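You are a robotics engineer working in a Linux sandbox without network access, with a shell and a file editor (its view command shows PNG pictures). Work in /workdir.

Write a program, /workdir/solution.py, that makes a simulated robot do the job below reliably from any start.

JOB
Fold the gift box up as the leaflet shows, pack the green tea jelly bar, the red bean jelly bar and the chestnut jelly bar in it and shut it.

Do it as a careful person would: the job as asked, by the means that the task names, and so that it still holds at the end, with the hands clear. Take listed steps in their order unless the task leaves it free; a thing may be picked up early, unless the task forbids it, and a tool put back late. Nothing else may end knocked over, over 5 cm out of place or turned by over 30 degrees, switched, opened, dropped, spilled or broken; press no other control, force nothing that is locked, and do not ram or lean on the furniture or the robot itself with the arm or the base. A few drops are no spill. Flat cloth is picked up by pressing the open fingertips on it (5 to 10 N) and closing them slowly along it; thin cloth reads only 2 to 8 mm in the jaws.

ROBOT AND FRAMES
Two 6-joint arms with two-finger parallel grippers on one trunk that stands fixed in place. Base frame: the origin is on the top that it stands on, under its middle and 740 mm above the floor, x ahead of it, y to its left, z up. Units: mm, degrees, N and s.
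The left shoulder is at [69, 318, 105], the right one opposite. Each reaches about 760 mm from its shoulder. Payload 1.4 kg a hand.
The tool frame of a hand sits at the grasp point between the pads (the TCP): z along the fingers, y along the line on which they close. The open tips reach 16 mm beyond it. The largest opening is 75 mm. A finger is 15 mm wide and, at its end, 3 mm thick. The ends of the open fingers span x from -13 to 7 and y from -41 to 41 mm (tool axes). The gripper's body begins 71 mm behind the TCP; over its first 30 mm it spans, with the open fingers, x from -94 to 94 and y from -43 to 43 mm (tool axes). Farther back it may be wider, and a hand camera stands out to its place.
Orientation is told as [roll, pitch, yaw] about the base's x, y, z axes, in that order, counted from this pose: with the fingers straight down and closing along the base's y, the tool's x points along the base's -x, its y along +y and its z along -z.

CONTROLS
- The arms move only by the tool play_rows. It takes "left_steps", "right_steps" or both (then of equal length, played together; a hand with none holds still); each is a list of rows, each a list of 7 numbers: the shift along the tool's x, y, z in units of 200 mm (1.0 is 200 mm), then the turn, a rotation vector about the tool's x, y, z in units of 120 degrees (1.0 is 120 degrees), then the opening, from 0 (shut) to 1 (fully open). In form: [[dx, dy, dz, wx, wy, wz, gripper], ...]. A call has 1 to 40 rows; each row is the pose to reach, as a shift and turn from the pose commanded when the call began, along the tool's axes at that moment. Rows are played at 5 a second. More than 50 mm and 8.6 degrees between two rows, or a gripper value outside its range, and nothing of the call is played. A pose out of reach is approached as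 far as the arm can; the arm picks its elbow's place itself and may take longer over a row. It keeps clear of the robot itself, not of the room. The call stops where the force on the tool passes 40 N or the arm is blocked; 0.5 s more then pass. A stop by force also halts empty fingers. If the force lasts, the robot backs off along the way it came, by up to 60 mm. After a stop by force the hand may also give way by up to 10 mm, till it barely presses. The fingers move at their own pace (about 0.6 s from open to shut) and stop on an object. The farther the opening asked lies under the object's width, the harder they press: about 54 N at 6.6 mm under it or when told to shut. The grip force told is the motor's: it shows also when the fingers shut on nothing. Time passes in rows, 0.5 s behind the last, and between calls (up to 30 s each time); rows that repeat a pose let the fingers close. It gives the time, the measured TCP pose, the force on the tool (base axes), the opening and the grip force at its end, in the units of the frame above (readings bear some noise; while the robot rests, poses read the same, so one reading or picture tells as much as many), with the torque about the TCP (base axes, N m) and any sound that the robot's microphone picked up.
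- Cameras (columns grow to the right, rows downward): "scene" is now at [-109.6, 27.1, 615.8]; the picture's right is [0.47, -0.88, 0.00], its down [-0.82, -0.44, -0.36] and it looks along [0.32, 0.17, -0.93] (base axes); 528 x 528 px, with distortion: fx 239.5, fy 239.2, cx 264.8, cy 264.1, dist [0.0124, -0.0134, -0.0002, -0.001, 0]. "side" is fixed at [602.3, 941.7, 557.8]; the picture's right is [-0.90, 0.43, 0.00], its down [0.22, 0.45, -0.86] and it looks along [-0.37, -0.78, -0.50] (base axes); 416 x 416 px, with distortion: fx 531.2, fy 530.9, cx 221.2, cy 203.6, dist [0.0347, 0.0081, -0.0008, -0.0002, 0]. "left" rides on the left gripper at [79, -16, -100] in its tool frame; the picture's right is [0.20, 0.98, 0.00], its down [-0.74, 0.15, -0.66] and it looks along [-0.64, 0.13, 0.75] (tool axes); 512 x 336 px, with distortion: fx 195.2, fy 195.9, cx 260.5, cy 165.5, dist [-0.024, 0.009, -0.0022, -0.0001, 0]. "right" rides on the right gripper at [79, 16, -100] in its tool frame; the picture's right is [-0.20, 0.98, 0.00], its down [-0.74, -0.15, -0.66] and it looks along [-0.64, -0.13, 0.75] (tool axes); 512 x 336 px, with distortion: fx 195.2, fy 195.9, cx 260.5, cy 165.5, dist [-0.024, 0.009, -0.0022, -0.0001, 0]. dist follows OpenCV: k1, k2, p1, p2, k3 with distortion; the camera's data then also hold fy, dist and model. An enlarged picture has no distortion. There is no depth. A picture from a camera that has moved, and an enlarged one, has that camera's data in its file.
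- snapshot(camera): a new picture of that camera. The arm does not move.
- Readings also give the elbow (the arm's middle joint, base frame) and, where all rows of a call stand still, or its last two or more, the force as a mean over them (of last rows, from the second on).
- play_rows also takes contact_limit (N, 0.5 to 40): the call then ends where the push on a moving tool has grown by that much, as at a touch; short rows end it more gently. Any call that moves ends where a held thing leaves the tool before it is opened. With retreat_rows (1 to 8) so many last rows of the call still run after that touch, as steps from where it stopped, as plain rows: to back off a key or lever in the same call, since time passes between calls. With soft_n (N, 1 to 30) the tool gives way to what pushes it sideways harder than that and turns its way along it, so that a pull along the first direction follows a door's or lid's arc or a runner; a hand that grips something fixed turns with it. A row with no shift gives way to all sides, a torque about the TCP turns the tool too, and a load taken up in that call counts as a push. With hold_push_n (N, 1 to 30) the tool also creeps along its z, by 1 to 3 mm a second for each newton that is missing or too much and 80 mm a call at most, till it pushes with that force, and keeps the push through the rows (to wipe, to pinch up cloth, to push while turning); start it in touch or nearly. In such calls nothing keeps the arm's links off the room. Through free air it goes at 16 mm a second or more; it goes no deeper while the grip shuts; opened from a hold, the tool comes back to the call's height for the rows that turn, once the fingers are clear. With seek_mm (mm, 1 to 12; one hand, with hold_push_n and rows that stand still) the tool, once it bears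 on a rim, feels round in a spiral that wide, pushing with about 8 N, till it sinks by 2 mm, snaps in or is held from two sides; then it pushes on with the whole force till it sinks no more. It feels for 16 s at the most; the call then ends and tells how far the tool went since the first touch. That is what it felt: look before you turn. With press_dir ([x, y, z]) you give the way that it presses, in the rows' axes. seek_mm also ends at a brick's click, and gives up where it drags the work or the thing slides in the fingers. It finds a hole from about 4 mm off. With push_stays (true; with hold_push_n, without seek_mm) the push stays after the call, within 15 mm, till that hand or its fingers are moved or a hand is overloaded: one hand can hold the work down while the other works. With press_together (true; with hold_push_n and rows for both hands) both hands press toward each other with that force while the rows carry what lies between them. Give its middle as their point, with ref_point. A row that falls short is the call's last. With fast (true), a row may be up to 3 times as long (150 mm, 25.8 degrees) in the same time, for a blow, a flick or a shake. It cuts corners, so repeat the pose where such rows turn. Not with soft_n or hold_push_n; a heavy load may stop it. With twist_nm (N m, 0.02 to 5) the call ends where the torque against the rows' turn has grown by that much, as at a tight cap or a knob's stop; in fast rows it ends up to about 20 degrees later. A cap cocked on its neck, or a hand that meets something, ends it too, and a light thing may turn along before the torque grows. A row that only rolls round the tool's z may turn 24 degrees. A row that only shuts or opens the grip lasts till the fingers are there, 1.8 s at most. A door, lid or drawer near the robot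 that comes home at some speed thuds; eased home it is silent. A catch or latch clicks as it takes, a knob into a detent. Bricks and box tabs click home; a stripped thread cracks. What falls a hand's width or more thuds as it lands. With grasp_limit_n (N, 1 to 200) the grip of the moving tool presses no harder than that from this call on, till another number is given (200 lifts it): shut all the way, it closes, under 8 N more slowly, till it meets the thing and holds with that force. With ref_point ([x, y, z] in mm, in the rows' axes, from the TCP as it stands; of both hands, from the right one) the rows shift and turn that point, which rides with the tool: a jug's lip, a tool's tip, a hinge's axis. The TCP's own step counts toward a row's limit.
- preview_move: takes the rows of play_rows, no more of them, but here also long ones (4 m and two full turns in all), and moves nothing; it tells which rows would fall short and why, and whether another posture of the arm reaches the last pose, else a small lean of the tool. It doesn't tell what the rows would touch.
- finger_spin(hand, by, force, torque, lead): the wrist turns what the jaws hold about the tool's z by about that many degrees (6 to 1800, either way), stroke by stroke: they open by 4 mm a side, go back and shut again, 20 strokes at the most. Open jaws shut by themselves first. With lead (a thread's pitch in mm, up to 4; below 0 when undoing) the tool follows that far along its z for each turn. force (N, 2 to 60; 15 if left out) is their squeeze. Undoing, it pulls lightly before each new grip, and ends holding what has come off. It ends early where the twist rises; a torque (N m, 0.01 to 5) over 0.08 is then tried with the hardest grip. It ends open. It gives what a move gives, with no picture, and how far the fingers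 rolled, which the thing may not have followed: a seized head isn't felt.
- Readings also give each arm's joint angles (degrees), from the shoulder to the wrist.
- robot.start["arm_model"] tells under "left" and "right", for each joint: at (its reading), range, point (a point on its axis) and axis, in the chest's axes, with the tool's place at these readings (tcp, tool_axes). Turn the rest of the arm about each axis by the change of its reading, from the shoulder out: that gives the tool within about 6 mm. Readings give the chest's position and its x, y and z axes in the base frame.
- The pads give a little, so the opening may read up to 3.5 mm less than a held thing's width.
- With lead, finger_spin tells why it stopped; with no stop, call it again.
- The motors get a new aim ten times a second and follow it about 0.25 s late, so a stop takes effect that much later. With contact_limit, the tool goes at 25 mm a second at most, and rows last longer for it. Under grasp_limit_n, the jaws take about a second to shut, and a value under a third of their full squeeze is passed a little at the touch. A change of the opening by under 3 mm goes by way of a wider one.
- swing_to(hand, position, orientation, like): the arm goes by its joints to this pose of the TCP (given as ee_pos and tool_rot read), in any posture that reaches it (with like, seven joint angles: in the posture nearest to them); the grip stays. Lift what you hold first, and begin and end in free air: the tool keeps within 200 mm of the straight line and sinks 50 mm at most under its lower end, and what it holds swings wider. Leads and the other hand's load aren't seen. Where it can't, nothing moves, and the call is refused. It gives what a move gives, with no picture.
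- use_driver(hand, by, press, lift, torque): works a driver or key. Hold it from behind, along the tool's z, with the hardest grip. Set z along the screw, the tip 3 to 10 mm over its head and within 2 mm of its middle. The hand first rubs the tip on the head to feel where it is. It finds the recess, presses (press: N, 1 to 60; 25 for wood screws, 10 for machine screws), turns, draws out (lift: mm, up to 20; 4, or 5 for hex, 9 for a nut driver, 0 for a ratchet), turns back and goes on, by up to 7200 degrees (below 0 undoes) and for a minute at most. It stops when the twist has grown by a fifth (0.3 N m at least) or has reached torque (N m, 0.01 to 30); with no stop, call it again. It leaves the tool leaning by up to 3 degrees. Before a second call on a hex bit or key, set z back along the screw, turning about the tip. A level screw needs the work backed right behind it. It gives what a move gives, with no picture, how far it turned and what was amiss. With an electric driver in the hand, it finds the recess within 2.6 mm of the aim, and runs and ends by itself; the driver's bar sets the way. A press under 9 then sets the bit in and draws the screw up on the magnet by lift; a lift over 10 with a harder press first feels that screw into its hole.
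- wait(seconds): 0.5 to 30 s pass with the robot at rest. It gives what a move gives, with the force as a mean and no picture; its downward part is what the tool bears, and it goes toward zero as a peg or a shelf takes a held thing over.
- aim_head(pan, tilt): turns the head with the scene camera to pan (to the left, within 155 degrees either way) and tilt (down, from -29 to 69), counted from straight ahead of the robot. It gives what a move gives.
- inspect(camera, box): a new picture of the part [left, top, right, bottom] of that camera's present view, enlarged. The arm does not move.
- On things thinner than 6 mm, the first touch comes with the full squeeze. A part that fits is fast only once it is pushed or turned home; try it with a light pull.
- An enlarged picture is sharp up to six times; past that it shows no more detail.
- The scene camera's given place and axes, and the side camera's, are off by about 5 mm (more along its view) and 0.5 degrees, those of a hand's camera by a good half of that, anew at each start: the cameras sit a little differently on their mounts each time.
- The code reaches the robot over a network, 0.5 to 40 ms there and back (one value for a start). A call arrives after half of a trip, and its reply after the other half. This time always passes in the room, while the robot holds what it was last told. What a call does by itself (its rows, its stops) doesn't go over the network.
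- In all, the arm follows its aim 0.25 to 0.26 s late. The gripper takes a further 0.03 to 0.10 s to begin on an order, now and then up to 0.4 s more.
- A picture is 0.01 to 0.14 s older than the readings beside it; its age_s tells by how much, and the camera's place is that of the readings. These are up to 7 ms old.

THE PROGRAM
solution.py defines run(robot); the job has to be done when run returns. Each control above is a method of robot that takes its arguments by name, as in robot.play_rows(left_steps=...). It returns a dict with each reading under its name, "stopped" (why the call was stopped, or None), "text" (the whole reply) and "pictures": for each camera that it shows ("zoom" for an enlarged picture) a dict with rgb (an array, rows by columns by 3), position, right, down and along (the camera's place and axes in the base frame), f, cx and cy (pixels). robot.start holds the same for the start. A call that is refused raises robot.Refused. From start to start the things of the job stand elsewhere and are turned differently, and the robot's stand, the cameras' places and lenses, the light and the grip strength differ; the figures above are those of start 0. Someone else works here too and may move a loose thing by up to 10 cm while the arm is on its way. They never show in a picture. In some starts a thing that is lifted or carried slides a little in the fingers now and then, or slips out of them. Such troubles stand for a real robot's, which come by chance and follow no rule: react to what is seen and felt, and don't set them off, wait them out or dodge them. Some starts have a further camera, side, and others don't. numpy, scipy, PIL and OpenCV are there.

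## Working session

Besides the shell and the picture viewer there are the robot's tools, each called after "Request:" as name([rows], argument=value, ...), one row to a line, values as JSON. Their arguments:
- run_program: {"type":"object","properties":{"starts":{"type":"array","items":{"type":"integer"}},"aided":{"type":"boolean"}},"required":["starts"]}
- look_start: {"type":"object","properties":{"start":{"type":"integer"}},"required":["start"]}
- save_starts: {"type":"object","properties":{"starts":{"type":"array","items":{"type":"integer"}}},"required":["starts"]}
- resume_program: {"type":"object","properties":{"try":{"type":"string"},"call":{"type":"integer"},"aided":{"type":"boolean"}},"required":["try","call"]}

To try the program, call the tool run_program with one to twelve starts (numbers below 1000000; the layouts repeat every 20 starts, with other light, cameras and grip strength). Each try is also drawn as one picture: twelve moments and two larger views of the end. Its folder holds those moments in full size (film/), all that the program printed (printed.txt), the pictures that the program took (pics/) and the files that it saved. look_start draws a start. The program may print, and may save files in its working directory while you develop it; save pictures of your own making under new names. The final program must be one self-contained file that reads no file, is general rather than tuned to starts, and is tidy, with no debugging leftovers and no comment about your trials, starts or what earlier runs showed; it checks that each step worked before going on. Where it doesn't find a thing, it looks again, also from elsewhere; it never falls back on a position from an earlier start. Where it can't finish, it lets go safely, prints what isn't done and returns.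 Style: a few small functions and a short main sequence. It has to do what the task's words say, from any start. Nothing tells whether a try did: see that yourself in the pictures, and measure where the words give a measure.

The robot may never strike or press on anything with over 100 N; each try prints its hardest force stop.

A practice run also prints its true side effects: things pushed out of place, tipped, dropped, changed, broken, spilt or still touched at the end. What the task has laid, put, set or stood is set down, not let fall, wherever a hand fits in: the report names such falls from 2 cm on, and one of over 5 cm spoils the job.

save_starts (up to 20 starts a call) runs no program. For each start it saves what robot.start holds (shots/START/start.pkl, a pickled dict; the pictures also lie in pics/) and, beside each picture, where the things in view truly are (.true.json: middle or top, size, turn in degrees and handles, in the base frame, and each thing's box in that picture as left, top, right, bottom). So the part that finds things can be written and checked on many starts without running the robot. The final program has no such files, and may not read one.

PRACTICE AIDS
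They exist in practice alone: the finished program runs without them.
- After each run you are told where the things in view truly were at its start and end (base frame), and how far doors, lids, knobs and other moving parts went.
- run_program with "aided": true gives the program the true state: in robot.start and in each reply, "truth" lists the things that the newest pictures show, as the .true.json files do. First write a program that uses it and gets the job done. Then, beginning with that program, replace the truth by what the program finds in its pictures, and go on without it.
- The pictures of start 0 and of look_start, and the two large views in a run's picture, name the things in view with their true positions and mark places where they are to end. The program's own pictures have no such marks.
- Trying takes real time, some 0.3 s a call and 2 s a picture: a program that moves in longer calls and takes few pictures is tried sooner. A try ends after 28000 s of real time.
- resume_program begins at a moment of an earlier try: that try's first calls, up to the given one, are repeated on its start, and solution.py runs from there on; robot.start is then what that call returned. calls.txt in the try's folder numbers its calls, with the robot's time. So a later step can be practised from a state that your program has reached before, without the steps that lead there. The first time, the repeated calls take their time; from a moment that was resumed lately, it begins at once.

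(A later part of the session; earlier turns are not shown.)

Request:
run_program(starts=[42,44,41,46,48,50,54], aided=true)

```text
start 42: the program ran to its end; ended at 704 s after 321 calls; force stops 0; side effects: none; picture: runs/073_start42/film.png
truly, at the start (base frame, mm): gift box middle [185.0, 75.0, 1.0], turned 112.0 degrees; green tea jelly bar middle [184.0, 463.0, 13.0], turned 69.0 degrees; gift box inside top [181.0, 73.0, 2.0], turned 112.0 degrees; red bean jelly bar middle [118.0, 493.0, 13.0], turned 62.0 degrees; chestnut jelly bar middle [53.0, 522.0, 13.0], turned 68.0 degrees; gift box right front ear middle [215.0, 214.0, 1.0], turned to -0.0 degrees (shut 90.0, open 0.0); gift box front wall middle [260.0, 105.0, 1.0], turned to 0.0 degrees (shut 90.0, open 0.0); gift box left inner wall middle [252.0, -90.0, 1.0], turned to 0.0 degrees (shut 90.0, open 0.0); gift box right outer wall middle [138.0, 188.0, 1.0], turned to 0.0 degrees (shut 90.0, open 0.0); gift box right wall top middle [128.0, 214.0, 1.0], turned to 0.0 degrees (shut 90.0, open 0.0); gift box left wall top middle [241.0, -65.0, 1.0], turned to 0.0 degrees (shut 90.0, open 0.0); gift box right inner wall middle [117.0, 240.0, 1.0], turned to 0.0 degrees (shut 90.0, open 0.0); gift box left front ear middle [304.0, -4.0, 1.0], turned to -0.0 degrees (shut 90.0, open 0.0); gift box left outer wall middle [231.0, -38.0, 1.0], turned to -0.0 degrees (shut 90.0, open 0.0); gift box left back ear middle [155.0, -65.0, 1.0], turned to 0.0 degrees (shut 90.0, open 0.0); sweets tray middle [118.0, 493.0, 6.0], turned 66.0 degrees
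truly, at the end (base frame, mm): gift box middle [261.0, -42.0, 1.0], turned -90.0 degrees; green tea jelly bar middle [271.0, -85.0, 11.0], turned 0.0 degrees; gift box inside top [265.0, -43.0, 2.0], turned -90.0 degrees; red bean jelly bar middle [270.0, -44.0, 11.0], turned 0.0 degrees; chestnut jelly bar middle [262.0, -3.0, 11.0], turned -1.0 degrees; gift box right wall top middle [260.0, -136.0, 53.0], turned to 88.5 degrees (shut 90.0, open 0.0); gift box right outer wall middle [260.0, -139.0, 27.0], turned to 89.5 degrees (shut 90.0, open 0.0); gift box right inner wall middle [260.0, -133.0, 28.0], turned to 90.7 degrees (shut 90.0, open 0.0); gift box right lid wing middle [263.0, -128.0, 32.0], turned to 95.1 degrees (shut 90.0, open 0.0); gift box right front ear middle [229.0, -136.0, 25.0], turned to 89.5 degrees (shut 90.0, open 0.0); gift box left wall top middle [261.0, 51.0, 53.0], turned to 88.7 degrees (shut 90.0, open 0.0); gift box left outer wall middle [261.0, 54.0, 27.0], turned to 89.5 degrees (shut 90.0, open 0.0); gift box left back ear middle [294.0, 51.0, 27.0], turned to 89.5 degrees (shut 90.0, open 0.0); gift box left inner wall middle [261.0, 48.0, 28.0], turned to 90.5 degrees (shut 90.0, open 0.0); gift box left lid wing middle [264.0, 44.0, 32.0], turned to 93.7 degrees (shut 90.0, open 0.0); gift box left front ear middle [230.0, 51.0, 25.0], turned to 89.5 degrees (shut 90.0, open 0.0)
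truly, parts that move: gift box right front ear turns from 90 (shut) to 0 (open) degrees: -0 at the start, -14.4 to 153.1 on the way, 89.5 at the end; gift box front wall turns from 90 (shut) to 0 (open) degrees: 0 at the start, 0 to 144.7 on the way, 90.3 at the end; gift box left inner wall turns from 90 (shut) to 0 (open) degrees: 0 at the start, 0 to 98.8 on the way, 90.5 at the end; gift box right outer wall turns from 90 (shut) to 0 (open) degrees: 0 at the start, 0 to 90.5 on the way, 89.5 at the end; gift box right wall top turns from 90 (shut) to 0 (open) degrees: 0 at the start, -0.1 to 100.9 on the way, 88.5 at the end; gift box left wall top turns from 90 (shut) to 0 (open) degrees: 0 at the start, -0.7 to 101.4 on the way, 88.7 at the end; gift box right inner wall turns from 90 (shut) to 0 (open) degrees: 0 at the start, 0 to 95.9 on the way, 90.7 at the end; gift box left front ear turns from 90 (shut) to 0 (open) degrees: -0 at the start, -14.4 to 148.1 on the way, 89.5 at the end
= 2 turn_round (call 71, 124 s) #79 look (240,5,-68) err(0,1,0)
 #85 look (240,1,-1) err(0,1,0)
 #87 look (240,1,-1) err(0,1,0)
== 3 fold_back_wall (call 87, 159 s) #98 look (239,1,-1) err(1,1,0) front=86 back=89 lid=3
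== 4 fold_ears (call 98, 198 s) #115 look (265,2,-0) err(1,1,0) front=87 back=78 lid=2 Lfe=89 Lbe=90/90
== 5 fold_ears (call 115, 244 s) #131 look (267,2,0) err(1,1,0) front=87 back=77 lid=1 Rfe=84 Rbe=86/87
== 6 fold_side_wall (call 131, 292 s)  !#144 stopped in row 2 (right hand): the held thing left the tool; the commanded pose is now the
 !#147 heard: click, click #155 look (265,3,-0) err(0,1,0) front=90 back=89 lid=2 Rside=90/90 Rrim=90/89 Rlin=90/91
== 7 fold_side_wall (call 155, 344 s)  !#165 stopped in row 2 (left hand): the held thing left the tool; the commanded pose is now the 
 !#169 heard: click, click #176 look (264,3,-0) err(0,1,0) front=90 back=88 lid=3 Lside=90/90 Lrim=90/89 Llin=90/91
== 8 pack (call 176, 386 s) #178 none #180 (177,468)err(-4,1,0) #182 (176,469)err(-4,2,0)  !#185 stopped in row 3 (left hand): the held thing left the tool; the commanded pose is now the 
The green tea bar is looked for again: stopped in row 3 (left hand): the held thing left the tool; the commanded pose is now the measured one
 #189 (178,470)err(-3,1,0) #191 (177,471)err(-3,2,0)  !#194 stopped in row 3 (left hand): the held thing left the tool; the commanded pose is now the 
The green tea bar is looked for again: stopped in row 3 (left hand): the held thing left the tool; the commanded pose is now the measured one
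 #198 (176,469)err(-4,1,0) #200 (175,470)err(-4,2,0) #210 (258,203)err(-5,0,0) #221 (275,-43)err(2,-2,0) #223 look (264,3,-0) err(1,1,0) front=90 back=88 lid=2
== 9 pack (call 223, 484 s) #225 (111,497)err(-4,1,-2) #227 (111,498)err(-3,2,1) #237 (260,202)err(-4,-1,0) #248 (272,-1)err(0,-1,1) #250 look (264,3,-0) err(1,1,0) front=89 back=88 lid=2
== 10 pack (call 250, 534 s) #252 (44,527)err(-5,2,4) #254 (45,529)err(-5,3,1) #266 (262,41)err(-2,0,1) #268 look (264,3,-0) err(1,1,0) front=89 back=88 lid=2
== 11 fold_wing (call 268, 569 s) #280 look (263,4,0) err(1,1,0) front=90 back=86 lid=1 Rwing=96/95
== 12 fold_wing (call 280, 594 s) #292 look (264,3,-0) err(1,1,0) front=90 back=81 lid=6 Lwing=94/94
== 13 fold_tuck (call 292, 624 s) #306 look (259,-38,-0) err(1,1,0) front=90 back=83 lid=-14/-16 tuck=71
== 14 shut_lid (call 306, 658 s) #321 look (258,-38,-0) err(0,1,0) front=93 back=87 lid=97 tuck=82
== end (call 321, 704 s) clicks 4

start 44: the program ran to its end; ended at 690 s after 310 calls; force stops 0; side effects: none; picture: runs/073_start44/film.png
truly, at the start (base frame, mm): gift box middle [198.0, 107.0, 1.0], turned 108.0 degrees; green tea jelly bar middle [100.0, 551.0, 13.0], turned -131.0 degrees; gift box inside top [194.0, 106.0, 2.0], turned 108.0 degrees; red bean jelly bar middle [151.0, 501.0, 13.0], turned -138.0 degrees; chestnut jelly bar middle [203.0, 451.0, 13.0], turned -132.0 degrees; gift box right front ear middle [237.0, 244.0, 1.0], turned to -0.0 degrees (shut 90.0, open 0.0); gift box front wall middle [276.0, 133.0, 1.0], turned to 0.0 degrees (shut 90.0, open 0.0); gift box right outer wall middle [160.0, 223.0, 1.0], turned to 0.0 degrees (shut 90.0, open 0.0); gift box right wall top middle [151.0, 250.0, 1.0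], turned to 0.0 degrees (shut 90.0, open 0.0); gift box right inner wall middle [142.0, 276.0, 1.0], turned to 0.0 degrees (shut 90.0, open 0.0); gift box left inner wall middle [254.0, -62.0, 1.0], turned to 0.0 degrees (shut 90.0, open 0.0); gift box left front ear middle [311.0, 20.0, 1.0], turned to -0.0 degrees (shut 90.0, open 0.0); gift box left wall top middle [245.0, -36.0, 1.0], turned to 0.0 degrees (shut 90.0, open 0.0); sweets tray middle [151.0, 501.0, 6.0], turned -134.0 degrees; gift box right back ear middle [85.0, 194.0, 1.0], turned to 0.0 degrees (shut 90.0, open 0.0); gift box left outer wall middle [236.0, -9.0, 1.0], turned to -0.0 degrees (shut 90.0, open 0.0)
truly, at the end (base frame, mm): gift box middle [299.0, 5.0, 1.0], turned -86.0 degrees; green tea jelly bar middle [300.0, -44.0, 11.0], turned -177.0 degrees; gift box inside top [303.0, 5.0, 2.0], turned -86.0 degrees; red bean jelly bar middle [302.0, -5.0, 11.0], turned -179.0 degrees; chestnut jelly bar middle [302.0, 38.0, 11.0], turned -176.0 degrees; gift box left wall top middle [293.0, 98.0, 53.0], turned to 88.8 degrees (shut 90.0, open 0.0); gift box right wall top middle [305.0, -89.0, 53.0], turned to 89.2 degrees (shut 90.0, open 0.0); gift box left outer wall middle [292.0, 101.0, 27.0], turned to 89.5 degrees (shut 90.0, open 0.0); gift box left back ear middle [324.0, 100.0, 26.0], turned to 89.5 degrees (shut 90.0, open 0.0); gift box left inner wall middle [293.0, 95.0, 28.0], turned to 90.4 degrees (shut 90.0, open 0.0); gift box left lid wing middle [293.0, 91.0, 32.0], turned to 93.5 degrees (shut 90.0, open 0.0); gift box left front ear middle [261.0, 96.0, 25.0], turned to 89.5 degrees (shut 90.0, open 0.0); gift box right outer wall middle [305.0, -91.0, 27.0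], turned to 89.5 degrees (shut 90.0, open 0.0); gift box right front ear middle [273.0, -91.0, 25.0], turned to 89.5 degrees (shut 90.0, open 0.0); gift box right inner wall middle [304.0, -86.0, 28.0], turned to 90.0 degrees (shut 90.0, open 0.0); gift box right lid wing middle [304.0, -81.0, 32.0], turned to 93.5 degrees (shut 90.0, open 0.0)
truly, parts that move: gift box right front ear turns from 90 (shut) to 0 (open) degrees: -0 at the start, -10 to 150.4 on the way, 89.5 at the end; gift box front wall turns from 90 (shut) to 0 (open) degrees: 0 at the start, 0 to 142.5 on the way, 90.9 at the end; gift box right outer wall turns from 90 (shut) to 0 (open) degrees: 0 at the start, 0 to 90.5 on the way, 89.5 at the end; gift box right wall top turns from 90 (shut) to 0 (open) degrees: 0 at the start, -0.1 to 102.4 on the way, 89.2 at the end; gift box right inner wall turns from 90 (shut) to 0 (open) degrees: 0 at the start, 0 to 105.3 on the way, 90 at the end; gift box left inner wall turns from 90 (shut) to 0 (open) degrees: 0 at the start, 0 to 105.5 on the way, 90.4 at the end; gift box left front ear turns from 90 (shut) to 0 (open) degrees: -0 at the start, -10 to 151.3 on the way, 89.5 at the end; gift box left wall top turns from 90 (shut) to 0 (open) degrees: 0 at the start, -0.8 to 100.5 on the way, 88.8 at the end
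2) err(0,0,0)
 #46 look (196,105,-162) err(0,0,0)
== 1 fold_front_wall (call 46, 63 s) #53 look (275,61,-162) err(0,1,0)
 #64 look (273,60,-161) err(-1,0,0) front=88/85
== 2 turn_round (call 64, 112 s) #72 look (240,3,-69) err(0,1,0)
 #78 look (240,0,-0) err(0,0,1)
 #80 look (241,-0,-1) err(0,0,0)
== 3 fold_back_wall (call 80, 147 s) #91 look (240,-1,-1) err(0,0,0) front=86 back=88 lid=3
== 4 fold_ears (call 91, 186 s) #108 look (270,-0,-1) err(0,0,-1) front=86 back=74 lid=1 Lfe=83 Lbe=87/89
== 5 fold_ears (call 108, 231 s) #124 look (271,-0,-0) err(0,0,1) front=86 back=74 lid=2 Rfe=84 Rbe=88/87
== 6 fold_side_wall (call 124, 278 s) !#140 heard: click, click #147 look (271,-1,-1) err(0,0,0) front=90 back=88 lid=1 Rside=90/90 Rrim=90/90 Rlin=90/91
== 7 fold_side_wall (call 147, 328 s)  !#157 stopped in row 2 (left hand): the held thing left the tool; the commanded pose is now the 
 !#161 heard: click, click #168 look (274,-2,-1) err(0,0,0) front=90 back=87 lid=2 Lside=90/90 Lrim=90/90 Llin=90/91
== 8 pack (call 168, 369 s) #170 (95,551)err(-3,2,-1) #172 none #184 (280,-51)err(1,-1,1) #186 look (274,-2,-1) err(1,0,0) front=90 back=88 lid=2
== 9 pack (call 186, 410 s) #188 (146,500)err(-3,2,0) #190 none #202 (281,-10)err(-1,-1,1) #204 look (274,-2,-1) err(0,0,0) front=89 back=88 lid=2
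== 10 pack (call 204, 444 s) #206 none #208 (198,450)err(-3,1,0) #210 none #220 (273,196)err(-5,-2,0) #231 (287,31)err(-2,0,1) #233 look (274,-2,-1) err(1,0,0) front=89 back=88 lid=2
== 11 fold_wing (call 233, 496 s) #246 look (269,-0,0) err(1,1,0) front=89 back=87 lid=1 Rwing=94/94
== 12 fold_wing (call 246, 522 s) #258 look (271,-2,-1) err(0,1,0) front=90 back=80 lid=7 Lwing=94/94
== 13 fold_tuck (call 258, 552 s) #272 look (260,-41,-1) err(1,1,0) front=89 back=86 lid=-20/-16 tuck=74/74
== 14 shut_lid (call 272, 585 s) #287 look (256,-42,-1) err(-1,0,0) front=93 back=88 lid=96/95 tuck=33
Trying to shut the lid: the tuck stands at 33 degrees
 #297 look (285,-10,2) err(0,1,0) front=93 back=85 lid=94 tuck=-50
Trying to shut the lid: 1.0642520814157252 is not a number from 0 to 1; the tuck stands at -50 degrees
 #308 look (278,2,4) err(-19,-1,0) front=79 back=72 lid=33 tuck=82
Trying to shut the lid: 1.0228315766862006 is not a number from 0 to 1; the lid stands at 33 degrees
TROUBLE it has failed three times ['see_to:1237']
 #308 at l[ 11. 266. 108.] F[-1.  0. -2.] r[-30. 272. 111.] F[-2.  1. -1.] box(298,3,4|0) Llin=90 Lrim=89 Lside=90 Lwing=94 Rlin=90 Rrim=89 Rside=90 Rwing=94

start 41: the program ran to its end; ended at 657 s after 293 calls; force stops 0; side effects: none; picture: runs/073_start41/film.png
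truly, at the start (base frame, mm): gift box middle [209.0, 67.0, 1.0], turned 89.0 degrees; green tea jelly bar middle [210.0, 605.0, 13.0], turned -173.0 degrees; gift box inside top [205.0, 67.0, 2.0], turned 89.0 degrees; red bean jelly bar middle [215.0, 534.0, 13.0], turned -180.0 degrees; chestnut jelly bar middle [220.0, 462.0, 13.0], turned -174.0 degrees; gift box right front ear middle [291.0, 184.0, 1.0], turned to -0.0 degrees (shut 90.0, open 0.0); gift box right inner wall middle [212.0, 245.0, 1.0], turned to 0.0 degrees (shut 90.0, open 0.0); gift box right wall top middle [212.0, 218.0, 1.0], turned to 0.0 degrees (shut 90.0, open 0.0); gift box right outer wall middle [211.0, 189.0, 1.0], turned to 0.0 degrees (shut 90.0, open 0.0); gift box front wall middle [290.0, 66.0, 1.0], turned to 0.0 degrees (shut 90.0, open 0.0); gift box left inner wall middle [205.0, -111.0, 1.0], turned to 0.0 degrees (shut 90.0, open 0.0); gift box left front ear middle [286.0, -52.0, 1.0], turned to -0.0 degrees (shut 90.0, open 0.0); gift box right back ear middle [131.0, 187.0, 1.0], turned to 0.0 degrees (shut 90.0, open 0.0); gift box left wall top middle [205.0, -83.0, 1.0], turned to 0.0 degrees (shut 90.0, open 0.0); sweets tray middle [215.0, 534.0, 6.0], turned -176.0 degrees; gift box left outer wall middle [206.0, -55.0, 1.0], turned to -0.0 degrees (shut 90.0, open 0.0)
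truly, at the end (base frame, mm): gift box middle [241.0, -13.0, 1.0], turned -79.0 degrees; green tea jelly bar middle [253.0, -57.0, 11.0], turned -171.0 degrees; gift box inside top [245.0, -12.0, 2.0], turned -79.0 degrees; red bean jelly bar middle [251.0, -20.0, 11.0], turned -166.0 degrees; chestnut jelly bar middle [244.0, 26.0, 11.0], turned -170.0 degrees; gift box right wall top middle [259.0, -105.0, 53.0], turned to 88.3 degrees (shut 90.0, open 0.0); gift box right outer wall middle [259.0, -107.0, 27.0], turned to 89.5 degrees (shut 90.0, open 0.0); gift box right inner wall middle [258.0, -102.0, 28.0], turned to 90.9 degrees (shut 90.0, open 0.0); gift box right back ear middle [291.0, -98.0, 26.0], turned to 89.5 degrees (shut 90.0, open 0.0); gift box right lid wing middle [258.0, -97.0, 34.0], turned to 93.7 degrees (shut 90.0, open 0.0); gift box right front ear middle [228.0, -110.0, 25.0], turned to 89.5 degrees (shut 90.0, open 0.0); gift box left back ear middle [255.0, 86.0, 26.0], turned to 89.5 degrees (shut 90.0, open 0.0); gift box left wall top middle [223.0, 80.0, 53.0], turned to 88.3 degrees (shut 90.0, open 0.0); gift box left outer wall middle [222.0, 82.0, 27.0], turned to 89.5 degrees (shut 90.0, open 0.0); gift box left inner wall middle [223.0, 77.0, 28.0], turned to 90.9 degrees (shut 90.0, open 0.0); gift box left lid wing middle [225.0, 72.0, 34.0], turned to 94.0 degrees (shut 90.0, open 0.0)
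truly, parts that move: gift box right front ear turns from 90 (shut) to 0 (open) degrees: -0 at the start, -11.8 to 151.9 on the way, 89.5 at the end; gift box right inner wall turns from 90 (shut) to 0 (open) degrees: 0 at the start, 0 to 106.2 on the way, 90.9 at the end; gift box right wall top turns from 90 (shut) to 0 (open) degrees: 0 at the start, 0 to 100.8 on the way, 88.3 at the end; gift box right outer wall turns from 90 (shut) to 0 (open) degrees: 0 at the start, 0 to 90.5 on the way, 89.5 at the end; gift box front wall turns from 90 (shut) to 0 (open) degrees: 0 at the start, 0 to 143.4 on the way, 91.4 at the end; gift box left inner wall turns from 90 (shut) to 0 (open) degrees: 0 at the start, 0 to 106.7 on the way, 90.9 at the end; gift box left front ear turns from 90 (shut) to 0 (open) degrees: -0 at the start, -11.8 to 151.7 on the way, 89.5 at the end; gift box right back ear turns from 90 (shut) to 0 (open) degrees: 0 at the start, -23.6 to 143.7 on the way, 89.5 at the end
== 0 prepare (call 2, 1 s) cal [-2.1  0.5 -1.4] 8 cal [ 2.3  1.4 -1.7] 7 gauge [-7.7 -9.2] edge 335.0 #44 look (201,58,179) err(0,0,0)
 #46 look (201,58,179) err(0,0,0)
== 1 fold_front_wall (call 46, 65 s) #53 look (253,47,176) err(1,-1,0)
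 #64 look (253,47,176) err(0,0,0) front=88/85
== 2 turn_round (call 64, 114 s) #73 look (233,4,-68) err(0,0,0)
 #79 look (236,0,-1) err(1,0,0)
 #81 look (236,0,-1) err(1,0,0)
== 3 fold_back_wall (call 81, 152 s) #92 look (235,0,-1) err(0,-1,0) front=86 back=89 lid=4
== 4 fold_ears (call 92, 191 s) #109 look (264,2,-0) err(0,0,0) front=86 back=74 lid=3 Lfe=83 Lbe=89/90
== 5 fold_ears (call 109, 237 s) #125 look (265,3,0) err(0,0,-1) front=86 back=75 lid=3 Rfe=84 Rbe=90/85
== 6 fold_side_wall (call 125, 286 s) !#145 heard: click, click #152 look (265,3,0) err(0,0,-1) front=90 back=88 lid=2 Rside=90/90 Rrim=90/89 Rlin=90/91
== 7 fold_side_wall (call 152, 344 s)  !#162 stopped in row 2 (left hand): the held thing left the tool; the commanded pose is now the 
 !#166 heard: click, click #173 look (264,1,0) err(0,0,-1) front=90 back=88 lid=3 Lside=90/90 Lrim=90/89 Llin=90/91
== 8 pack (call 173, 386 s) #175 none #177 none #179 none #181 (200,599)err(-3,3,-1) #183 (201,599)err(-2,3,-1) #195 (270,-46)err(1,-1,-1) #197 look (265,1,1) err(0,0,0) front=89 back=88 lid=3
== 9 pack (call 197, 440 s) #199 (204,527)err(-4,2,0) #201 (205,527)err(-3,2,0) #213 (269,-6)err(-1,-1,0) #215 look (265,-1,1) err(0,0,0) front=89 back=88 lid=3
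== 10 pack (call 215, 473 s) #217 none #219 none #221 none #223 (209,456)err(-3,3,3) #225 (210,454)err(-2,1,0) #237 (268,34)err(-2,-1,-1) #239 look (265,-1,1) err(0,0,0) front=89 back=88 lid=3
== 11 fold_wing (call 239, 519 s) #251 look (265,-1,1) err(0,0,0) front=91 back=87 lid=0 Rwing=95/94
== 12 fold_wing (call 251, 544 s) #263 look (264,-1,0) err(1,0,0) front=91 back=77 lid=10 Lwing=95/94
== 13 fold_tuck (call 263, 574 s) #277 look (229,-40,-0) err(-23,0,0) front=86 back=76 lid=-18/-15 tuck=71/73
== 14 shut_lid (call 277, 608 s) #293 look (233,-22,11) err(0,1,0) front=94 back=89 lid=93 tuck=81
== end (call 293, 657 s) clicks 4

start 46: the program ran to its end; ended at 668 s after 299 calls; force stops 0; side effects: none; picture: runs/073_start46/film.png
truly, at the start (base frame, mm): gift box middle [186.0, 120.0, 1.0], turned 73.0 degrees; green tea jelly bar middle [230.0, 565.0, 13.0], turned 155.0 degrees; gift box inside top [182.0, 121.0, 2.0], turned 73.0 degrees; red bean jelly bar middle [196.0, 502.0, 13.0], turned 148.0 degrees; chestnut jelly bar middle [161.0, 439.0, 13.0], turned 154.0 degrees; gift box right front ear middle [297.0, 209.0, 1.0], turned to -0.0 degrees (shut 90.0, open 0.0); gift box right inner wall middle [239.0, 290.0, 1.0], turned to 0.0 degrees (shut 90.0, open 0.0); gift box right wall top middle [230.0, 264.0, 1.0], turned to 0.0 degrees (shut 90.0, open 0.0); gift box right outer wall middle [222.0, 237.0, 1.0], turned to 0.0 degrees (shut 90.0, open 0.0); gift box front wall middle [264.0, 96.0, 1.0], turned to 0.0 degrees (shut 90.0, open 0.0); gift box right back ear middle [144.0, 257.0, 1.0], turned to 0.0 degrees (shut 90.0, open 0.0); sweets tray middle [196.0, 502.0, 6.0], turned 152.0 degrees; gift box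 back wall middle [107.0, 145.0, 1.0], turned to -0.0 degrees (shut 90.0, open 0.0); gift box left front ear middle [227.0, -16.0, 1.0], turned to -0.0 degrees (shut 90.0, open 0.0); gift box right lid wing middle [60.0, 271.0, 1.0], turned to 0.0 degrees (shut 90.0, open 0.0); gift box left inner wall middle [132.0, -50.0, 1.0], turned to 0.0 degrees (shut 90.0, open 0.0)
truly, at the end (base frame, mm): gift box middle [261.0, -32.0, 1.0], turned -90.0 degrees; green tea jelly bar middle [266.0, -72.0, 11.0], turned -1.0 degrees; gift box inside top [265.0, -32.0, 2.0], turned -90.0 degrees; red bean jelly bar middle [266.0, -34.0, 11.0], turned 0.0 degrees; chestnut jelly bar middle [270.0, 12.0, 11.0], turned 180.0 degrees; gift box right wall top middle [262.0, -125.0, 53.0], turned to 89.0 degrees (shut 90.0, open 0.0); gift box right outer wall middle [262.0, -128.0, 27.0], turned to 89.5 degrees (shut 90.0, open 0.0); gift box right back ear middle [295.0, -125.0, 27.0], turned to 89.5 degrees (shut 90.0, open 0.0); gift box right inner wall middle [262.0, -123.0, 28.0], turned to 90.2 degrees (shut 90.0, open 0.0); gift box right lid wing middle [264.0, -118.0, 32.0], turned to 94.1 degrees (shut 90.0, open 0.0); gift box right front ear middle [230.0, -125.0, 26.0], turned to 89.5 degrees (shut 90.0, open 0.0); gift box left wall top middle [261.0, 62.0, 53.0], turned to 89.3 degrees (shut 90.0, open 0.0); gift box left outer wall middle [261.0, 64.0, 27.0], turned to 89.5 degrees (shut 90.0, open 0.0); gift box left back ear middle [294.0, 62.0, 27.0], turned to 89.5 degrees (shut 90.0, open 0.0); gift box left inner wall middle [261.0, 59.0, 28.0], turned to 89.9 degrees (shut 90.0, open 0.0); gift box left lid wing middle [264.0, 55.0, 32.0], turned to 93.9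 degrees (shut 90.0, open 0.0)
truly, parts that move: gift box right front ear turns from 90 (shut) to 0 (open) degrees: -0 at the start, -11.2 to 151 on the way, 89.5 at the end; gift box right inner wall turns from 90 (shut) to 0 (open) degrees: 0 at the start, 0 to 101.6 on the way, 90.2 at the end; gift box right wall top turns from 90 (shut) to 0 (open) degrees: 0 at the start, 0 to 100.8 on the way, 89 at the end; gift box right outer wall turns from 90 (shut) to 0 (open) degrees: 0 at the start, 0 to 90.5 on the way, 89.5 at the end; gift box front wall turns from 90 (shut) to 0 (open) degrees: 0 at the start, 0 to 143.1 on the way, 89.4 at the end; gift box right back ear turns from 90 (shut) to 0 (open) degrees: 0 at the start, -27.6 to 147.1 on the way, 89.5 at the end; gift box back wall turns from 90 (shut) to 0 (open) degrees: -0 at the start, -0.2 to 151.7 on the way, 86.6 at the end; gift box left front ear turns from 90 (shut) to 0 (open) degrees: -0 at the start, -11.2 to 152.3 on the way, 89.5 at the end
== 0 prepare (call 2, 2 s) cal [ 1.6 -1.1  1.7] 7 cal [-0.1  0.6  0.8] 8 gauge [ 2.6 -3.9] edge 346.0 #44 look (189,116,163) err(0,0,0)
 #46 look (189,116,163) err(0,0,0)
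== 1 fold_front_wall (call 46, 65 s) #53 look (276,50,157) err(1,1,0)
 #60 look (286,48,157) err(1,0,1)
 #71 look (283,49,156) err(0,0,1) front=87
== 2 turn_round (call 71, 123 s) #80 look (244,6,-68) err(1,1,0)
 #86 look (246,3,-0) err(1,0,1)
 #88 look (246,3,-0) err(1,0,1)
== 3 fold_back_wall (call 88, 161 s) #99 look (245,2,-1) err(0,0,0) front=85 back=91 lid=3
== 4 fold_ears (call 99, 201 s) #116 look (276,0,-0) err(1,1,0) front=86 back=76 lid=3 Lfe=79 Lbe=87/88
== 5 fold_ears (call 116, 247 s) #132 look (276,0,0) err(1,0,0) front=86 back=74 lid=2 Rfe=83 Rbe=88/88
== 6 fold_side_wall (call 132, 296 s) !#148 heard: click, click #155 look (276,1,0) err(1,1,0) front=90 back=90 lid=2 Rside=83/90 Rrim=90/90 Rlin=90/91
== 7 fold_side_wall (call 155, 347 s) !#168 heard: click, click #175 look (278,2,0) err(1,1,0) front=90 back=89 lid=2 Lside=90/90 Lrim=90/90 Llin=90/90
== 8 pack (call 175, 389 s) #177 none #179 none #181 none #183 (230,562)err(-2,1,-2) #185 (227,563)err(-5,2,1) #198 (284,-43)err(2,-1,0) #200 look (278,2,0) err(1,1,0) front=89 back=89 lid=2
== 9 pack (call 200, 444 s) #202 (195,499)err(-3,1,-1) #205 (194,499)err(-5,1,-1) #218 (282,-3)err(0,-1,0) #220 look (278,-0,0) err(1,1,0) front=88 back=89 lid=2
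== 10 pack (call 220, 484 s) #222 none #224 none #226 none #228 (160,435)err(-4,0,-1) #231 none #243 (284,35)err(-2,-2,-1) #245 look (279,-6,1) err(1,1,0) front=88 back=89 lid=2
== 11 fold_wing (call 245, 531 s) #258 look (274,0,1) err(1,1,0) front=88 back=89 lid=1 Rwing=95/94
== 12 fold_wing (call 258, 557 s) #270 look (275,-0,0) err(1,0,0) front=89 back=82 lid=6 Lwing=95/94
== 13 fold_tuck (call 270, 586 s) #284 look (266,-36,0) err(1,1,0) front=89 back=87 lid=-18/-15 tuck=72
== 14 shut_lid (call 284, 620 s) #299 look (265,-34,0) err(2,1,0) front=93 back=87 lid=96 tuck=82
== end (call 299, 668 s) clicks 4

start 48: the program ran to its end; ended at 734 s after 326 calls; force stops 0; side effects: gift lid is still touched; gift flap is still touched; picture: runs/073_start48/film.png
truly, at the start (base frame, mm): gift box middle [195.0, 65.0, 1.0], turned 78.0 degrees; green tea jelly bar middle [222.0, 370.0, 13.0], turned 13.0 degrees; gift box inside top [191.0, 66.0, 2.0], turned 78.0 degrees; red bean jelly bar middle [210.0, 441.0, 13.0], turned 6.0 degrees; chestnut jelly bar middle [198.0, 512.0, 13.0], turned 12.0 degrees; gift box right front ear middle [299.0, 163.0, 1.0], turned to -0.0 degrees (shut 90.0, open 0.0); gift box right inner wall middle [233.0, 239.0, 1.0], turned to 0.0 degrees (shut 90.0, open 0.0); gift box right wall top middle [227.0, 212.0, 1.0], turned to 0.0 degrees (shut 90.0, open 0.0); gift box right outer wall middle [221.0, 184.0, 1.0], turned to 0.0 degrees (shut 90.0, open 0.0); sweets tray middle [210.0, 441.0, 6.0], turned 10.0 degrees; gift box left front ear middle [249.0, -67.0, 1.0], turned to -0.0 degrees (shut 90.0, open 0.0); gift box right back ear middle [142.0, 197.0, 1.0], turned to 0.0 degrees (shut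 90.0, open 0.0); gift box front wall middle [275.0, 48.0, 1.0], turned to 0.0 degrees (shut 90.0, open 0.0); gift box left inner wall middle [157.0, -109.0, 1.0], turned to 0.0 degrees (shut 90.0, open 0.0); gift box left wall top middle [163.0, -82.0, 1.0], turned to 0.0 degrees (shut 90.0, open 0.0); gift box left outer wall middle [169.0, -54.0, 1.0], turned to -0.0 degrees (shut 90.0, open 0.0)
truly, at the end (base frame, mm): gift box middle [256.0, 205.0, 21.0], turned -35.0 degrees; green tea jelly bar middle [303.0, 188.0, 21.0], turned 56.0 degrees; gift box inside top [258.0, 209.0, 21.0], turned -35.0 degrees; red bean jelly bar middle [269.0, 212.0, 28.0], turned 56.0 degrees; chestnut jelly bar middle [236.0, 233.0, 36.0], turned 57.0 degrees; gift box lid middle [313.0, 257.0, 118.0], turned to -7.7 degrees (shut 90.0, open 0.0); gift box tuck flap middle [321.0, 258.0, 149.0], turned to 172.0 degrees (shut 90.0, open 0.0); gift box left lid wing middle [235.0, 290.0, 141.0], turned to 94.9 degrees (shut 90.0, open 0.0); gift box back wall middle [292.0, 252.0, 40.0], turned to 89.2 degrees (shut 90.0, open 0.0); gift box left wall top middle [191.0, 257.0, 89.0], turned to 88.4 degrees (shut 90.0, open 0.0); gift box left back ear middle [203.0, 284.0, 59.0], turned to 89.5 degrees (shut 90.0, open 0.0); gift box right lid wing middle [374.0, 193.0, 109.0], turned to 93.6 degrees (shut 90.0, open 0.0); gift box left inner wall middle [188.0, 256.0, 63.0], turned to 90.8 degrees (shut 90.0, open 0.0); gift box left outer wall middle [183.0, 259.0, 64.0], turned to 89.5 degrees (shut 90.0, open 0.0); gift box left front ear middle [168.0, 231.0, 65.0], turned to 89.5 degrees (shut 90.0, open 0.0); gift box front wall middle [230.0, 158.0, 52.0], turned to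 89.3 degrees (shut 90.0, open 0.0)
truly, parts that move: gift box right front ear turns from 90 (shut) to 0 (open) degrees: -0 at the start, -12.4 to 150.5 on the way, 89.5 at the end; gift box right inner wall turns from 90 (shut) to 0 (open) degrees: 0 at the start, 0 to 105.3 on the way, 90.9 at the end; gift box right wall top turns from 90 (shut) to 0 (open) degrees: 0 at the start, 0 to 100.6 on the way, 88.3 at the end; gift box right outer wall turns from 90 (shut) to 0 (open) degrees: 0 at the start, 0 to 90.5 on the way, 89.4 at the end; gift box left front ear turns from 90 (shut) to 0 (open) degrees: -0 at the start, -12.4 to 152.7 on the way, 89.5 at the end; gift box right back ear turns from 90 (shut) to 0 (open) degrees: 0 at the start, -39.4 to 0.2 on the way, -30.5 at the end; gift box front wall turns from 90 (shut) to 0 (open) degrees: 0 at the start, 0 to 143.7 on the way, 89.3 at the end; gift box left inner wall turns from 90 (shut) to 0 (open) degrees: 0 at the start, 0 to 104.1 on the way, 90.8 at the end
,0)
== 1 fold_front_wall (call 46, 66 s) #53 look (272,45,166) err(0,1,1)
 #60 look (279,43,166) err(0,1,1)
 #71 look (279,43,165) err(0,0,0) front=88
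== 2 turn_round (call 71, 123 s) #80 look (247,4,-68) err(0,1,1)
 #86 look (247,1,-0) err(0,1,1)
 #88 look (247,1,-1) err(0,1,0)
== 3 fold_back_wall (call 88, 163 s) #99 look (247,0,-1) err(1,1,0) front=85 back=91 lid=3
== 4 fold_ears (call 99, 202 s) #116 look (278,1,-0) err(0,1,0) front=86 back=76 lid=2 Lfe=84 Lbe=88/89
== 5 fold_ears (call 116, 248 s) #132 look (279,1,0) err(0,1,0) front=86 back=83 lid=1 Rfe=91 Rbe=93/-17
== 6 fold_side_wall (call 132, 297 s)  !#145 stopped in row 2 (right hand): the held thing left the tool; the commanded pose is now the
 !#149 heard: click, click #156 look (281,2,-0) err(1,1,0) front=89 back=79 lid=2 Rside=83/90 Rrim=90/88 Rlin=90/92
== 7 fold_side_wall (call 156, 350 s)  !#169 stopped in row 2 (left hand): the held thing left the tool; the commanded pose is now the 
 !#171 heard: click, click #180 look (283,1,-1) err(0,2,0) front=90 back=89 lid=6 Lside=90/90 Lrim=90/89 Llin=90/91
== 8 pack (call 180, 399 s) #182 none #184 none #186 none #188 (221,369)err(-6,3,2) #190 (220,367)err(-6,1,-1) #200 (284,199)err(-6,0,0) #211 (294,-47)err(0,0,1) #213 look (283,1,-1) err(0,1,0) front=90 back=90 lid=6
== 9 pack (call 213, 465 s) #215 (206,439)err(-8,1,0) #217 (206,439)err(-8,1,0) #229 (292,-5)err(0,-1,1) #231 look (283,1,-1) err(0,1,0) front=90 back=89 lid=6
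== 10 pack (call 231, 497 s) #233 none #235 none #237 none #239 none #242 (194,510)err(-8,2,0) #244 (194,510)err(-8,2,0) #256 (293,35)err(-1,0,1) #258 look (283,1,-1) err(0,1,0) front=90 back=90 lid=6
== 11 fold_wing (call 258, 552 s) #271 look (273,-1,0) err(0,1,0) front=90 back=89 lid=3 Rwing=95/94
== 12 fold_wing (call 271, 578 s) #283 look (273,-2,-0) err(0,1,0) front=90 back=86 lid=3 Lwing=96/95
== 13 fold_tuck (call 283, 607 s) #297 look (268,-38,0) err(0,1,0) front=89 back=75 lid=3 tuck=52
Trying to fold the tuck: the tuck stands at 52 degrees; the lid stands at 3 degrees
 #310 look (263,-38,-0) err(-6,1,0) front=84 back=87 lid=-28 tuck=74
== 14 shut_lid (call 310, 676 s) #326 lookFAILED (263,-38,-0) err(2,-239,-55) front=84/89 back=87/89 lid=-28/-8 tuck=74/172
TROUBLE the box is not to be seen ['see_to:1231', 'look:47', 'look:41', 'look:563']
 #326 at l[ 72.   9. 111.] F[-1. -0. -2.] w7 r[-370.  296.  112.] F[ 0. -0.  1.] box(261,201,55|12) back=89 front=89 Llin=91 Lrim=88 Lside=90 Lwing=95 lid=-8 Rwing=94 tuck=172

start 50: the program ran to its end; ended at 803 s after 353 calls; force stops 0; side effects: none; picture: runs/073_start50/film.png
truly, at the start (base frame, mm): gift box middle [208.0, 73.0, 1.0], turned 68.0 degrees; green tea jelly bar middle [220.0, 541.0, 13.0], turned -174.0 degrees; gift box inside top [205.0, 75.0, 2.0], turned 68.0 degrees; red bean jelly bar middle [224.0, 469.0, 13.0], turned 179.0 degrees; chestnut jelly bar middle [228.0, 397.0, 13.0], turned -175.0 degrees; sweets tray middle [224.0, 469.0, 6.0], turned -177.0 degrees; gift box left front ear middle [239.0, -66.0, 1.0], turned to -0.0 degrees (shut 90.0, open 0.0); gift box left inner wall middle [142.0, -92.0, 1.0], turned to 0.0 degrees (shut 90.0, open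 0.0); gift box left wall top middle [152.0, -66.0, 1.0], turned to 0.0 degrees (shut 90.0, open 0.0); gift box left outer wall middle [163.0, -40.0, 1.0], turned to -0.0 degrees (shut 90.0, open 0.0); gift box front wall middle [284.0, 42.0, 1.0], turned to 0.0 degrees (shut 90.0, open 0.0); gift box right inner wall middle [275.0, 238.0, 1.0], turned to 0.0 degrees (shut 90.0, open 0.0); gift box right lid wing middle [95.0, 234.0, 1.0], turned to 0.0 degrees (shut 90.0, open 0.0); gift box right back ear middle [178.0, 213.0, 1.0], turned to 0.0 degrees (shut 90.0, open 0.0); gift box right wall top middle [265.0, 212.0, 1.0], turned to 0.0 degrees (shut 90.0, open 0.0); gift box left back ear middle [90.0, -6.0, 1.0], turned to 0.0 degrees (shut 90.0, open 0.0)
truly, at the end (base frame, mm): gift box middle [261.0, -38.0, 1.0], turned -90.0 degrees; green tea jelly bar middle [269.0, -82.0, 11.0], turned 180.0 degrees; gift box inside top [265.0, -38.0, 2.0], turned -90.0 degrees; red bean jelly bar middle [268.0, -36.0, 11.0], turned 180.0 degrees; chestnut jelly bar middle [274.0, 11.0, 11.0], turned -180.0 degrees; gift box right wall top middle [261.0, -132.0, 53.0], turned to 88.5 degrees (shut 90.0, open 0.0); gift box right outer wall middle [261.0, -134.0, 27.0], turned to 89.5 degrees (shut 90.0, open 0.0); gift box right back ear middle [294.0, -132.0, 27.0], turned to 89.5 degrees (shut 90.0, open 0.0); gift box right inner wall middle [261.0, -129.0, 28.0], turned to 90.6 degrees (shut 90.0, open 0.0); gift box right lid wing middle [263.0, -124.0, 33.0], turned to 94.1 degrees (shut 90.0, open 0.0); gift box right front ear middle [229.0, -132.0, 26.0], turned to 89.5 degrees (shut 90.0, open 0.0); gift box left wall top middle [260.0, 56.0, 53.0],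 turned to 88.7 degrees (shut 90.0, open 0.0); gift box left outer wall middle [260.0, 58.0, 27.0], turned to 89.5 degrees (shut 90.0, open 0.0); gift box left back ear middle [293.0, 56.0, 27.0], turned to 89.5 degrees (shut 90.0, open 0.0); sweets tray middle [224.0, 469.0, 6.0], turned -177.0 degrees; gift box left inner wall middle [260.0, 53.0, 28.0], turned to 90.5 degrees (shut 90.0, open 0.0)
truly, parts that move: gift box left front ear turns from 90 (shut) to 0 (open) degrees: -0 at the start, -11.9 to 149.7 on the way, 89.5 at the end; gift box left inner wall turns from 90 (shut) to 0 (open) degrees: 0 at the start, 0 to 104.5 on the way, 90.5 at the end; gift box left wall top turns from 90 (shut) to 0 (open) degrees: 0 at the start, -0.8 to 100.9 on the way, 88.7 at the end; gift box left outer wall turns from 90 (shut) to 0 (open) degrees: -0 at the start, -0.7 to 90.5 on the way, 89.5 at the end; gift box front wall turns from 90 (shut) to 0 (open) degrees: 0 at the start, 0 to 143.4 on the way, 89.3 at the end; gift box right inner wall turns from 90 (shut) to 0 (open) degrees: 0 at the start, 0 to 100.4 on the way, 90.6 at the end; gift box right lid wing turns from 90 (shut) to 0 (open) degrees: 0 at the start, 0 to 172 on the way, 94.1 at the end; gift box right back ear turns from 90 (shut) to 0 (open) degrees: 0 at the start, -24 to 145.9 on the way, 89.5 at the end
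6] edge 343.0 #44 look (209,76,158) err(0,0,0)
 #46 look (209,76,158) err(0,0,0)
== 1 fold_front_wall (call 46, 65 s) #53 look (276,47,155) err(-1,0,0)
 #60 look (286,46,155) err(-1,0,0)
 #71 look (284,47,153) err(-1,0,-1) front=87
== 2 turn_round (call 71, 122 s) #80 look (239,6,-68) err(0,0,0)
 #86 look (243,2,-0) err(0,0,0)
 #88 look (243,2,-0) err(0,0,0)
== 3 fold_back_wall (call 88, 160 s) #99 look (242,1,-0) err(-1,1,0) front=86 back=89 lid=3
== 4 fold_ears (call 99, 198 s) #116 look (271,0,-0) err(0,0,0) front=86 back=76 lid=2 Lfe=82 Lbe=89/90
== 5 fold_ears (call 116, 243 s) #132 look (270,1,1) err(0,0,0) front=86 back=76 lid=1 Rfe=-0 Rbe=86/87
Trying to fold the right ears: the right front ear stands at -0 degrees
 #148 look (271,1,1) err(0,0,0) front=86 back=75 lid=1 Rfe=-0/92 Rbe=88/87
Trying to fold the right ears: the right front ear stands at -0 degrees
 #164 look (272,2,2) err(0,0,0) front=86 back=73 lid=1 Rfe=91/92 Rbe=90/87
== 6 fold_side_wall (call 164, 389 s)  !#177 stopped in row 2 (right hand): the held thing left the tool; the commanded pose is now the
 !#181 heard: click, click #188 look (273,3,1) err(-1,0,-1) front=90 back=88 lid=1 Rside=83/90 Rrim=90/89 Rlin=90/91
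== 7 fold_side_wall (call 188, 441 s) !#201 heard: click, click #208 look (273,3,2) err(0,1,0) front=90 back=88 lid=2 Lside=90/90 Lrim=90/89 Llin=90/91
== 8 pack (call 208, 482 s) #210 none #212 none #214 none #216 none #219 (215,546)err(-6,2,0) #221 (217,545)err(-4,1,0) #233 (282,-42)err(1,-1,-1) #235 look (273,3,2) err(0,1,0) front=90 back=88 lid=2
== 9 pack (call 235, 541 s) #237 (220,472)err(-4,1,1) #239 (220,472)err(-4,1,1) #251 (279,4)err(-1,-1,-1) #253 look (273,3,2) err(0,1,0) front=89 back=88 lid=2
== 10 pack (call 253, 573 s) #255 none #257 none #259 none #261 (224,401)err(-5,1,1) #263 (225,400)err(-4,0,1) #273 (269,206)err(-6,0,0) #284 (282,52)err(-3,-1,-2) #286 look (273,3,2) err(0,1,0) front=90 back=88 lid=2
== 11 fold_wing (call 286, 633 s) #299 look (269,4,-0) err(0,0,0) front=89 back=89 lid=0 Rwing=95/94
== 12 fold_wing (call 299, 659 s) #311 look (272,1,-2) err(0,0,0) front=89 back=81 lid=8 Lwing=94/94
== 13 fold_tuck (call 311, 688 s) #325 look (261,-36,0) err(0,1,-1) front=89 back=78 lid=1/-14 tuck=52
Trying to fold the tuck: the tuck stands at 52 degrees
 #338 look (262,-36,1) err(-1,1,0) front=89 back=84 lid=-15 tuck=76
== 14 shut_lid (call 338, 756 s) #353 look (261,-35,0) err(-1,0,0) front=95 back=87 lid=94 tuck=84
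== end (call 353, 803 s) clicks 4

start 54: the program ran to its end; ended at 674 s after 307 calls; force stops 0; side effects: none; picture: runs/073_start54/film.png
truly, at the start (base frame, mm): gift box middle [190.0, 88.0, 1.0], turned 64.0 degrees; green tea jelly bar middle [184.0, 541.0, 13.0], turned 121.0 degrees; gift box inside top [186.0, 90.0, 2.0], turned 64.0 degrees; red bean jelly bar middle [121.0, 507.0, 13.0], turned 114.0 degrees; chestnut jelly bar middle [57.0, 474.0, 13.0], turned 120.0 degrees; gift box right inner wall middle [269.0, 247.0, 1.0], turned to 0.0 degrees (shut 90.0, open 0.0); gift box right wall top middle [256.0, 222.0, 1.0], turned to 0.0 degrees (shut 90.0, open 0.0); gift box right front ear middle [314.0, 158.0, 1.0], turned to -0.0 degrees (shut 90.0, open 0.0); gift box right outer wall middle [244.0, 197.0, 1.0], turned to 0.0 degrees (shut 90.0, open 0.0); gift box right back ear middle [170.0, 229.0, 1.0], turned to 0.0 degrees (shut 90.0, open 0.0); gift box front wall middle [263.0, 51.0, 1.0], turned to 0.0 degrees (shut 90.0, open 0.0); gift box right lid wing middle [89.0, 257.0, 1.0], turned to 0.0 degrees (shut 90.0, open 0.0); gift box left front ear middle [210.0, -54.0, 1.0], turned to -0.0 degrees (shut 90.0, open 0.0); gift box back wall middle [116.0, 124.0, 1.0], turned to -0.0 degrees (shut 90.0, open 0.0); sweets tray middle [121.0, 507.0, 6.0], turned 118.0 degrees; gift box left inner wall middle [111.0, -72.0, 1.0], turned to 0.0 degrees (shut 90.0, open 0.0)
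truly, at the end (base frame, mm): gift box middle [260.0, -32.0, 1.0], turned -89.0 degrees; green tea jelly bar middle [262.0, -75.0, 11.0], turned 1.0 degrees; gift box inside top [264.0, -32.0, 2.0], turned -89.0 degrees; red bean jelly bar middle [261.0, -32.0, 11.0], turned 1.0 degrees; chestnut jelly bar middle [270.0, 13.0, 11.0], turned 0.0 degrees; gift box right wall top middle [261.0, -126.0, 53.0], turned to 88.6 degrees (shut 90.0, open 0.0); gift box right back ear middle [294.0, -125.0, 27.0], turned to 89.5 degrees (shut 90.0, open 0.0); gift box right outer wall middle [261.0, -128.0, 27.0], turned to 89.5 degrees (shut 90.0, open 0.0); gift box right inner wall middle [261.0, -123.0, 28.0], turned to 90.6 degrees (shut 90.0, open 0.0); gift box right lid wing middle [263.0, -118.0, 33.0], turned to 94.1 degrees (shut 90.0, open 0.0); gift box right front ear middle [229.0, -126.0, 26.0], turned to 89.5 degrees (shut 90.0, open 0.0); gift box left wall top middle [259.0, 62.0, 53.0], turned to 88.8 degrees (shut 90.0, open 0.0); gift box left outer wall middle [259.0, 64.0, 27.0], turned to 89.5 degrees (shut 90.0, open 0.0); gift box left back ear middle [292.0, 62.0, 27.0], turned to 89.5 degrees (shut 90.0, open 0.0); gift box left inner wall middle [259.0, 59.0, 28.0], turned to 90.4 degrees (shut 90.0, open 0.0); gift box left lid wing middle [262.0, 54.0, 33.0], turned to 94.2 degrees (shut 90.0, open 0.0)
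truly, parts that move: gift box right inner wall turns from 90 (shut) to 0 (open) degrees: 0 at the start, 0 to 99.4 on the way, 90.6 at the end; gift box right wall top turns from 90 (shut) to 0 (open) degrees: 0 at the start, 0 to 100.8 on the way, 88.6 at the end; gift box right front ear turns from 90 (shut) to 0 (open) degrees: -0 at the start, -13.1 to 148.9 on the way, 89.5 at the end; gift box right outer wall turns from 90 (shut) to 0 (open) degrees: 0 at the start, 0 to 90.5 on the way, 89.5 at the end; gift box right back ear turns from 90 (shut) to 0 (open) degrees: 0 at the start, -24.9 to 147.7 on the way, 89.5 at the end; gift box front wall turns from 90 (shut) to 0 (open) degrees: 0 at the start, 0 to 144 on the way, 89.3 at the end; gift box right lid wing turns from 90 (shut) to 0 (open) degrees: 0 at the start, 0 to 172 on the way, 94.1 at the end; gift box left front ear turns from 90 (shut) to 0 (open) degrees: -0 at the start, -13.1 to 151.8 on the way, 89.5 at the end
== 0 prepare (call 2, 1 s) cal [-1.2 -1.8 -2.6] 7 cal [ 1.8  0.1 -1.6] 8 gauge [ 0.3 -2.2] edge 342.0 #44 look (190,86,153) err(0,0,-1)
 #46 look (190,86,153) err(0,0,-1)
== 1 fold_front_wall (call 46, 64 s) #53 look (278,47,149) err(0,0,0)
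 #60 look (292,46,149) err(0,0,0)
 #72 look (291,46,148) err(-1,0,0) front=88
== 2 turn_round (call 72, 123 s) #81 look (238,4,-68) err(0,0,0)
 #87 look (242,3,-1) err(-1,0,-1)
 #89 look (243,3,-1) err(-1,0,-1)
== 3 fold_back_wall (call 89, 164 s) #100 look (242,3,-1) err(-1,0,-1) front=86 back=90 lid=3
== 4 fold_ears (call 100, 203 s) #117 look (271,1,-0) err(-1,0,-1) front=86 back=76 lid=2 Lfe=84 Lbe=88/89
== 5 fold_ears (call 117, 248 s) #133 look (269,1,0) err(0,0,-1) front=87 back=75 lid=1 Rfe=81 Rbe=87/88
== 6 fold_side_wall (call 133, 296 s)  !#146 stopped in row 2 (right hand): the held thing left the tool; the commanded pose is now the
 !#150 heard: click, click #157 look (268,2,-0) err(0,0,-1) front=90 back=89 lid=2 Rside=90/90 Rrim=90/89 Rlin=90/91
== 7 fold_side_wall (call 157, 348 s) !#170 heard: click, click #177 look (269,3,-0) err(-1,0,0) front=90 back=89 lid=2 Lside=90/90 Lrim=90/90 Llin=90/91
== 8 pack (call 177, 388 s) #179 none #181 none #183 (184,536)err(0,-3,-4) #186 (185,540)err(1,1,-1) #199 (274,-42)err(1,-2,0) #201 look (269,2,-0) err(0,0,0) front=89 back=89 lid=2
== 9 pack (call 201, 438 s) #203 (122,505)err(0,0,-3) #206 (121,507)err(-1,3,-3) #219 (271,1)err(0,-2,0) #221 look (269,3,-0) err(0,0,0) front=88 back=89 lid=2
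== 10 pack (call 221, 476 s) #223 none #225 none #227 (58,470)err(1,-1,0) #230 (57,471)err(0,-1,0) #241 (263,204)err(-4,-2,0) #252 (280,47)err(-1,-1,0) #254 look (269,3,-0) err(0,0,0) front=89 back=89 lid=1
== 11 fold_wing (call 254, 535 s) #266 look (270,3,-0) err(0,1,0) front=90 back=87 lid=1 Rwing=95/94
== 12 fold_wing (call 266, 561 s) #278 look (271,3,-1) err(-1,0,-1) front=90 back=81 lid=7 Lwing=94/94
== 13 fold_tuck (call 278, 592 s) #292 look (261,-34,0) err(-1,1,-1) front=90 back=86 lid=-17 tuck=72
== 14 shut_lid (call 292, 627 s) #307 look (259,-34,0) err(-1,0,-1) front=94 back=87 lid=96 tuck=83
== end (call 307, 674 s) clicks 4
```

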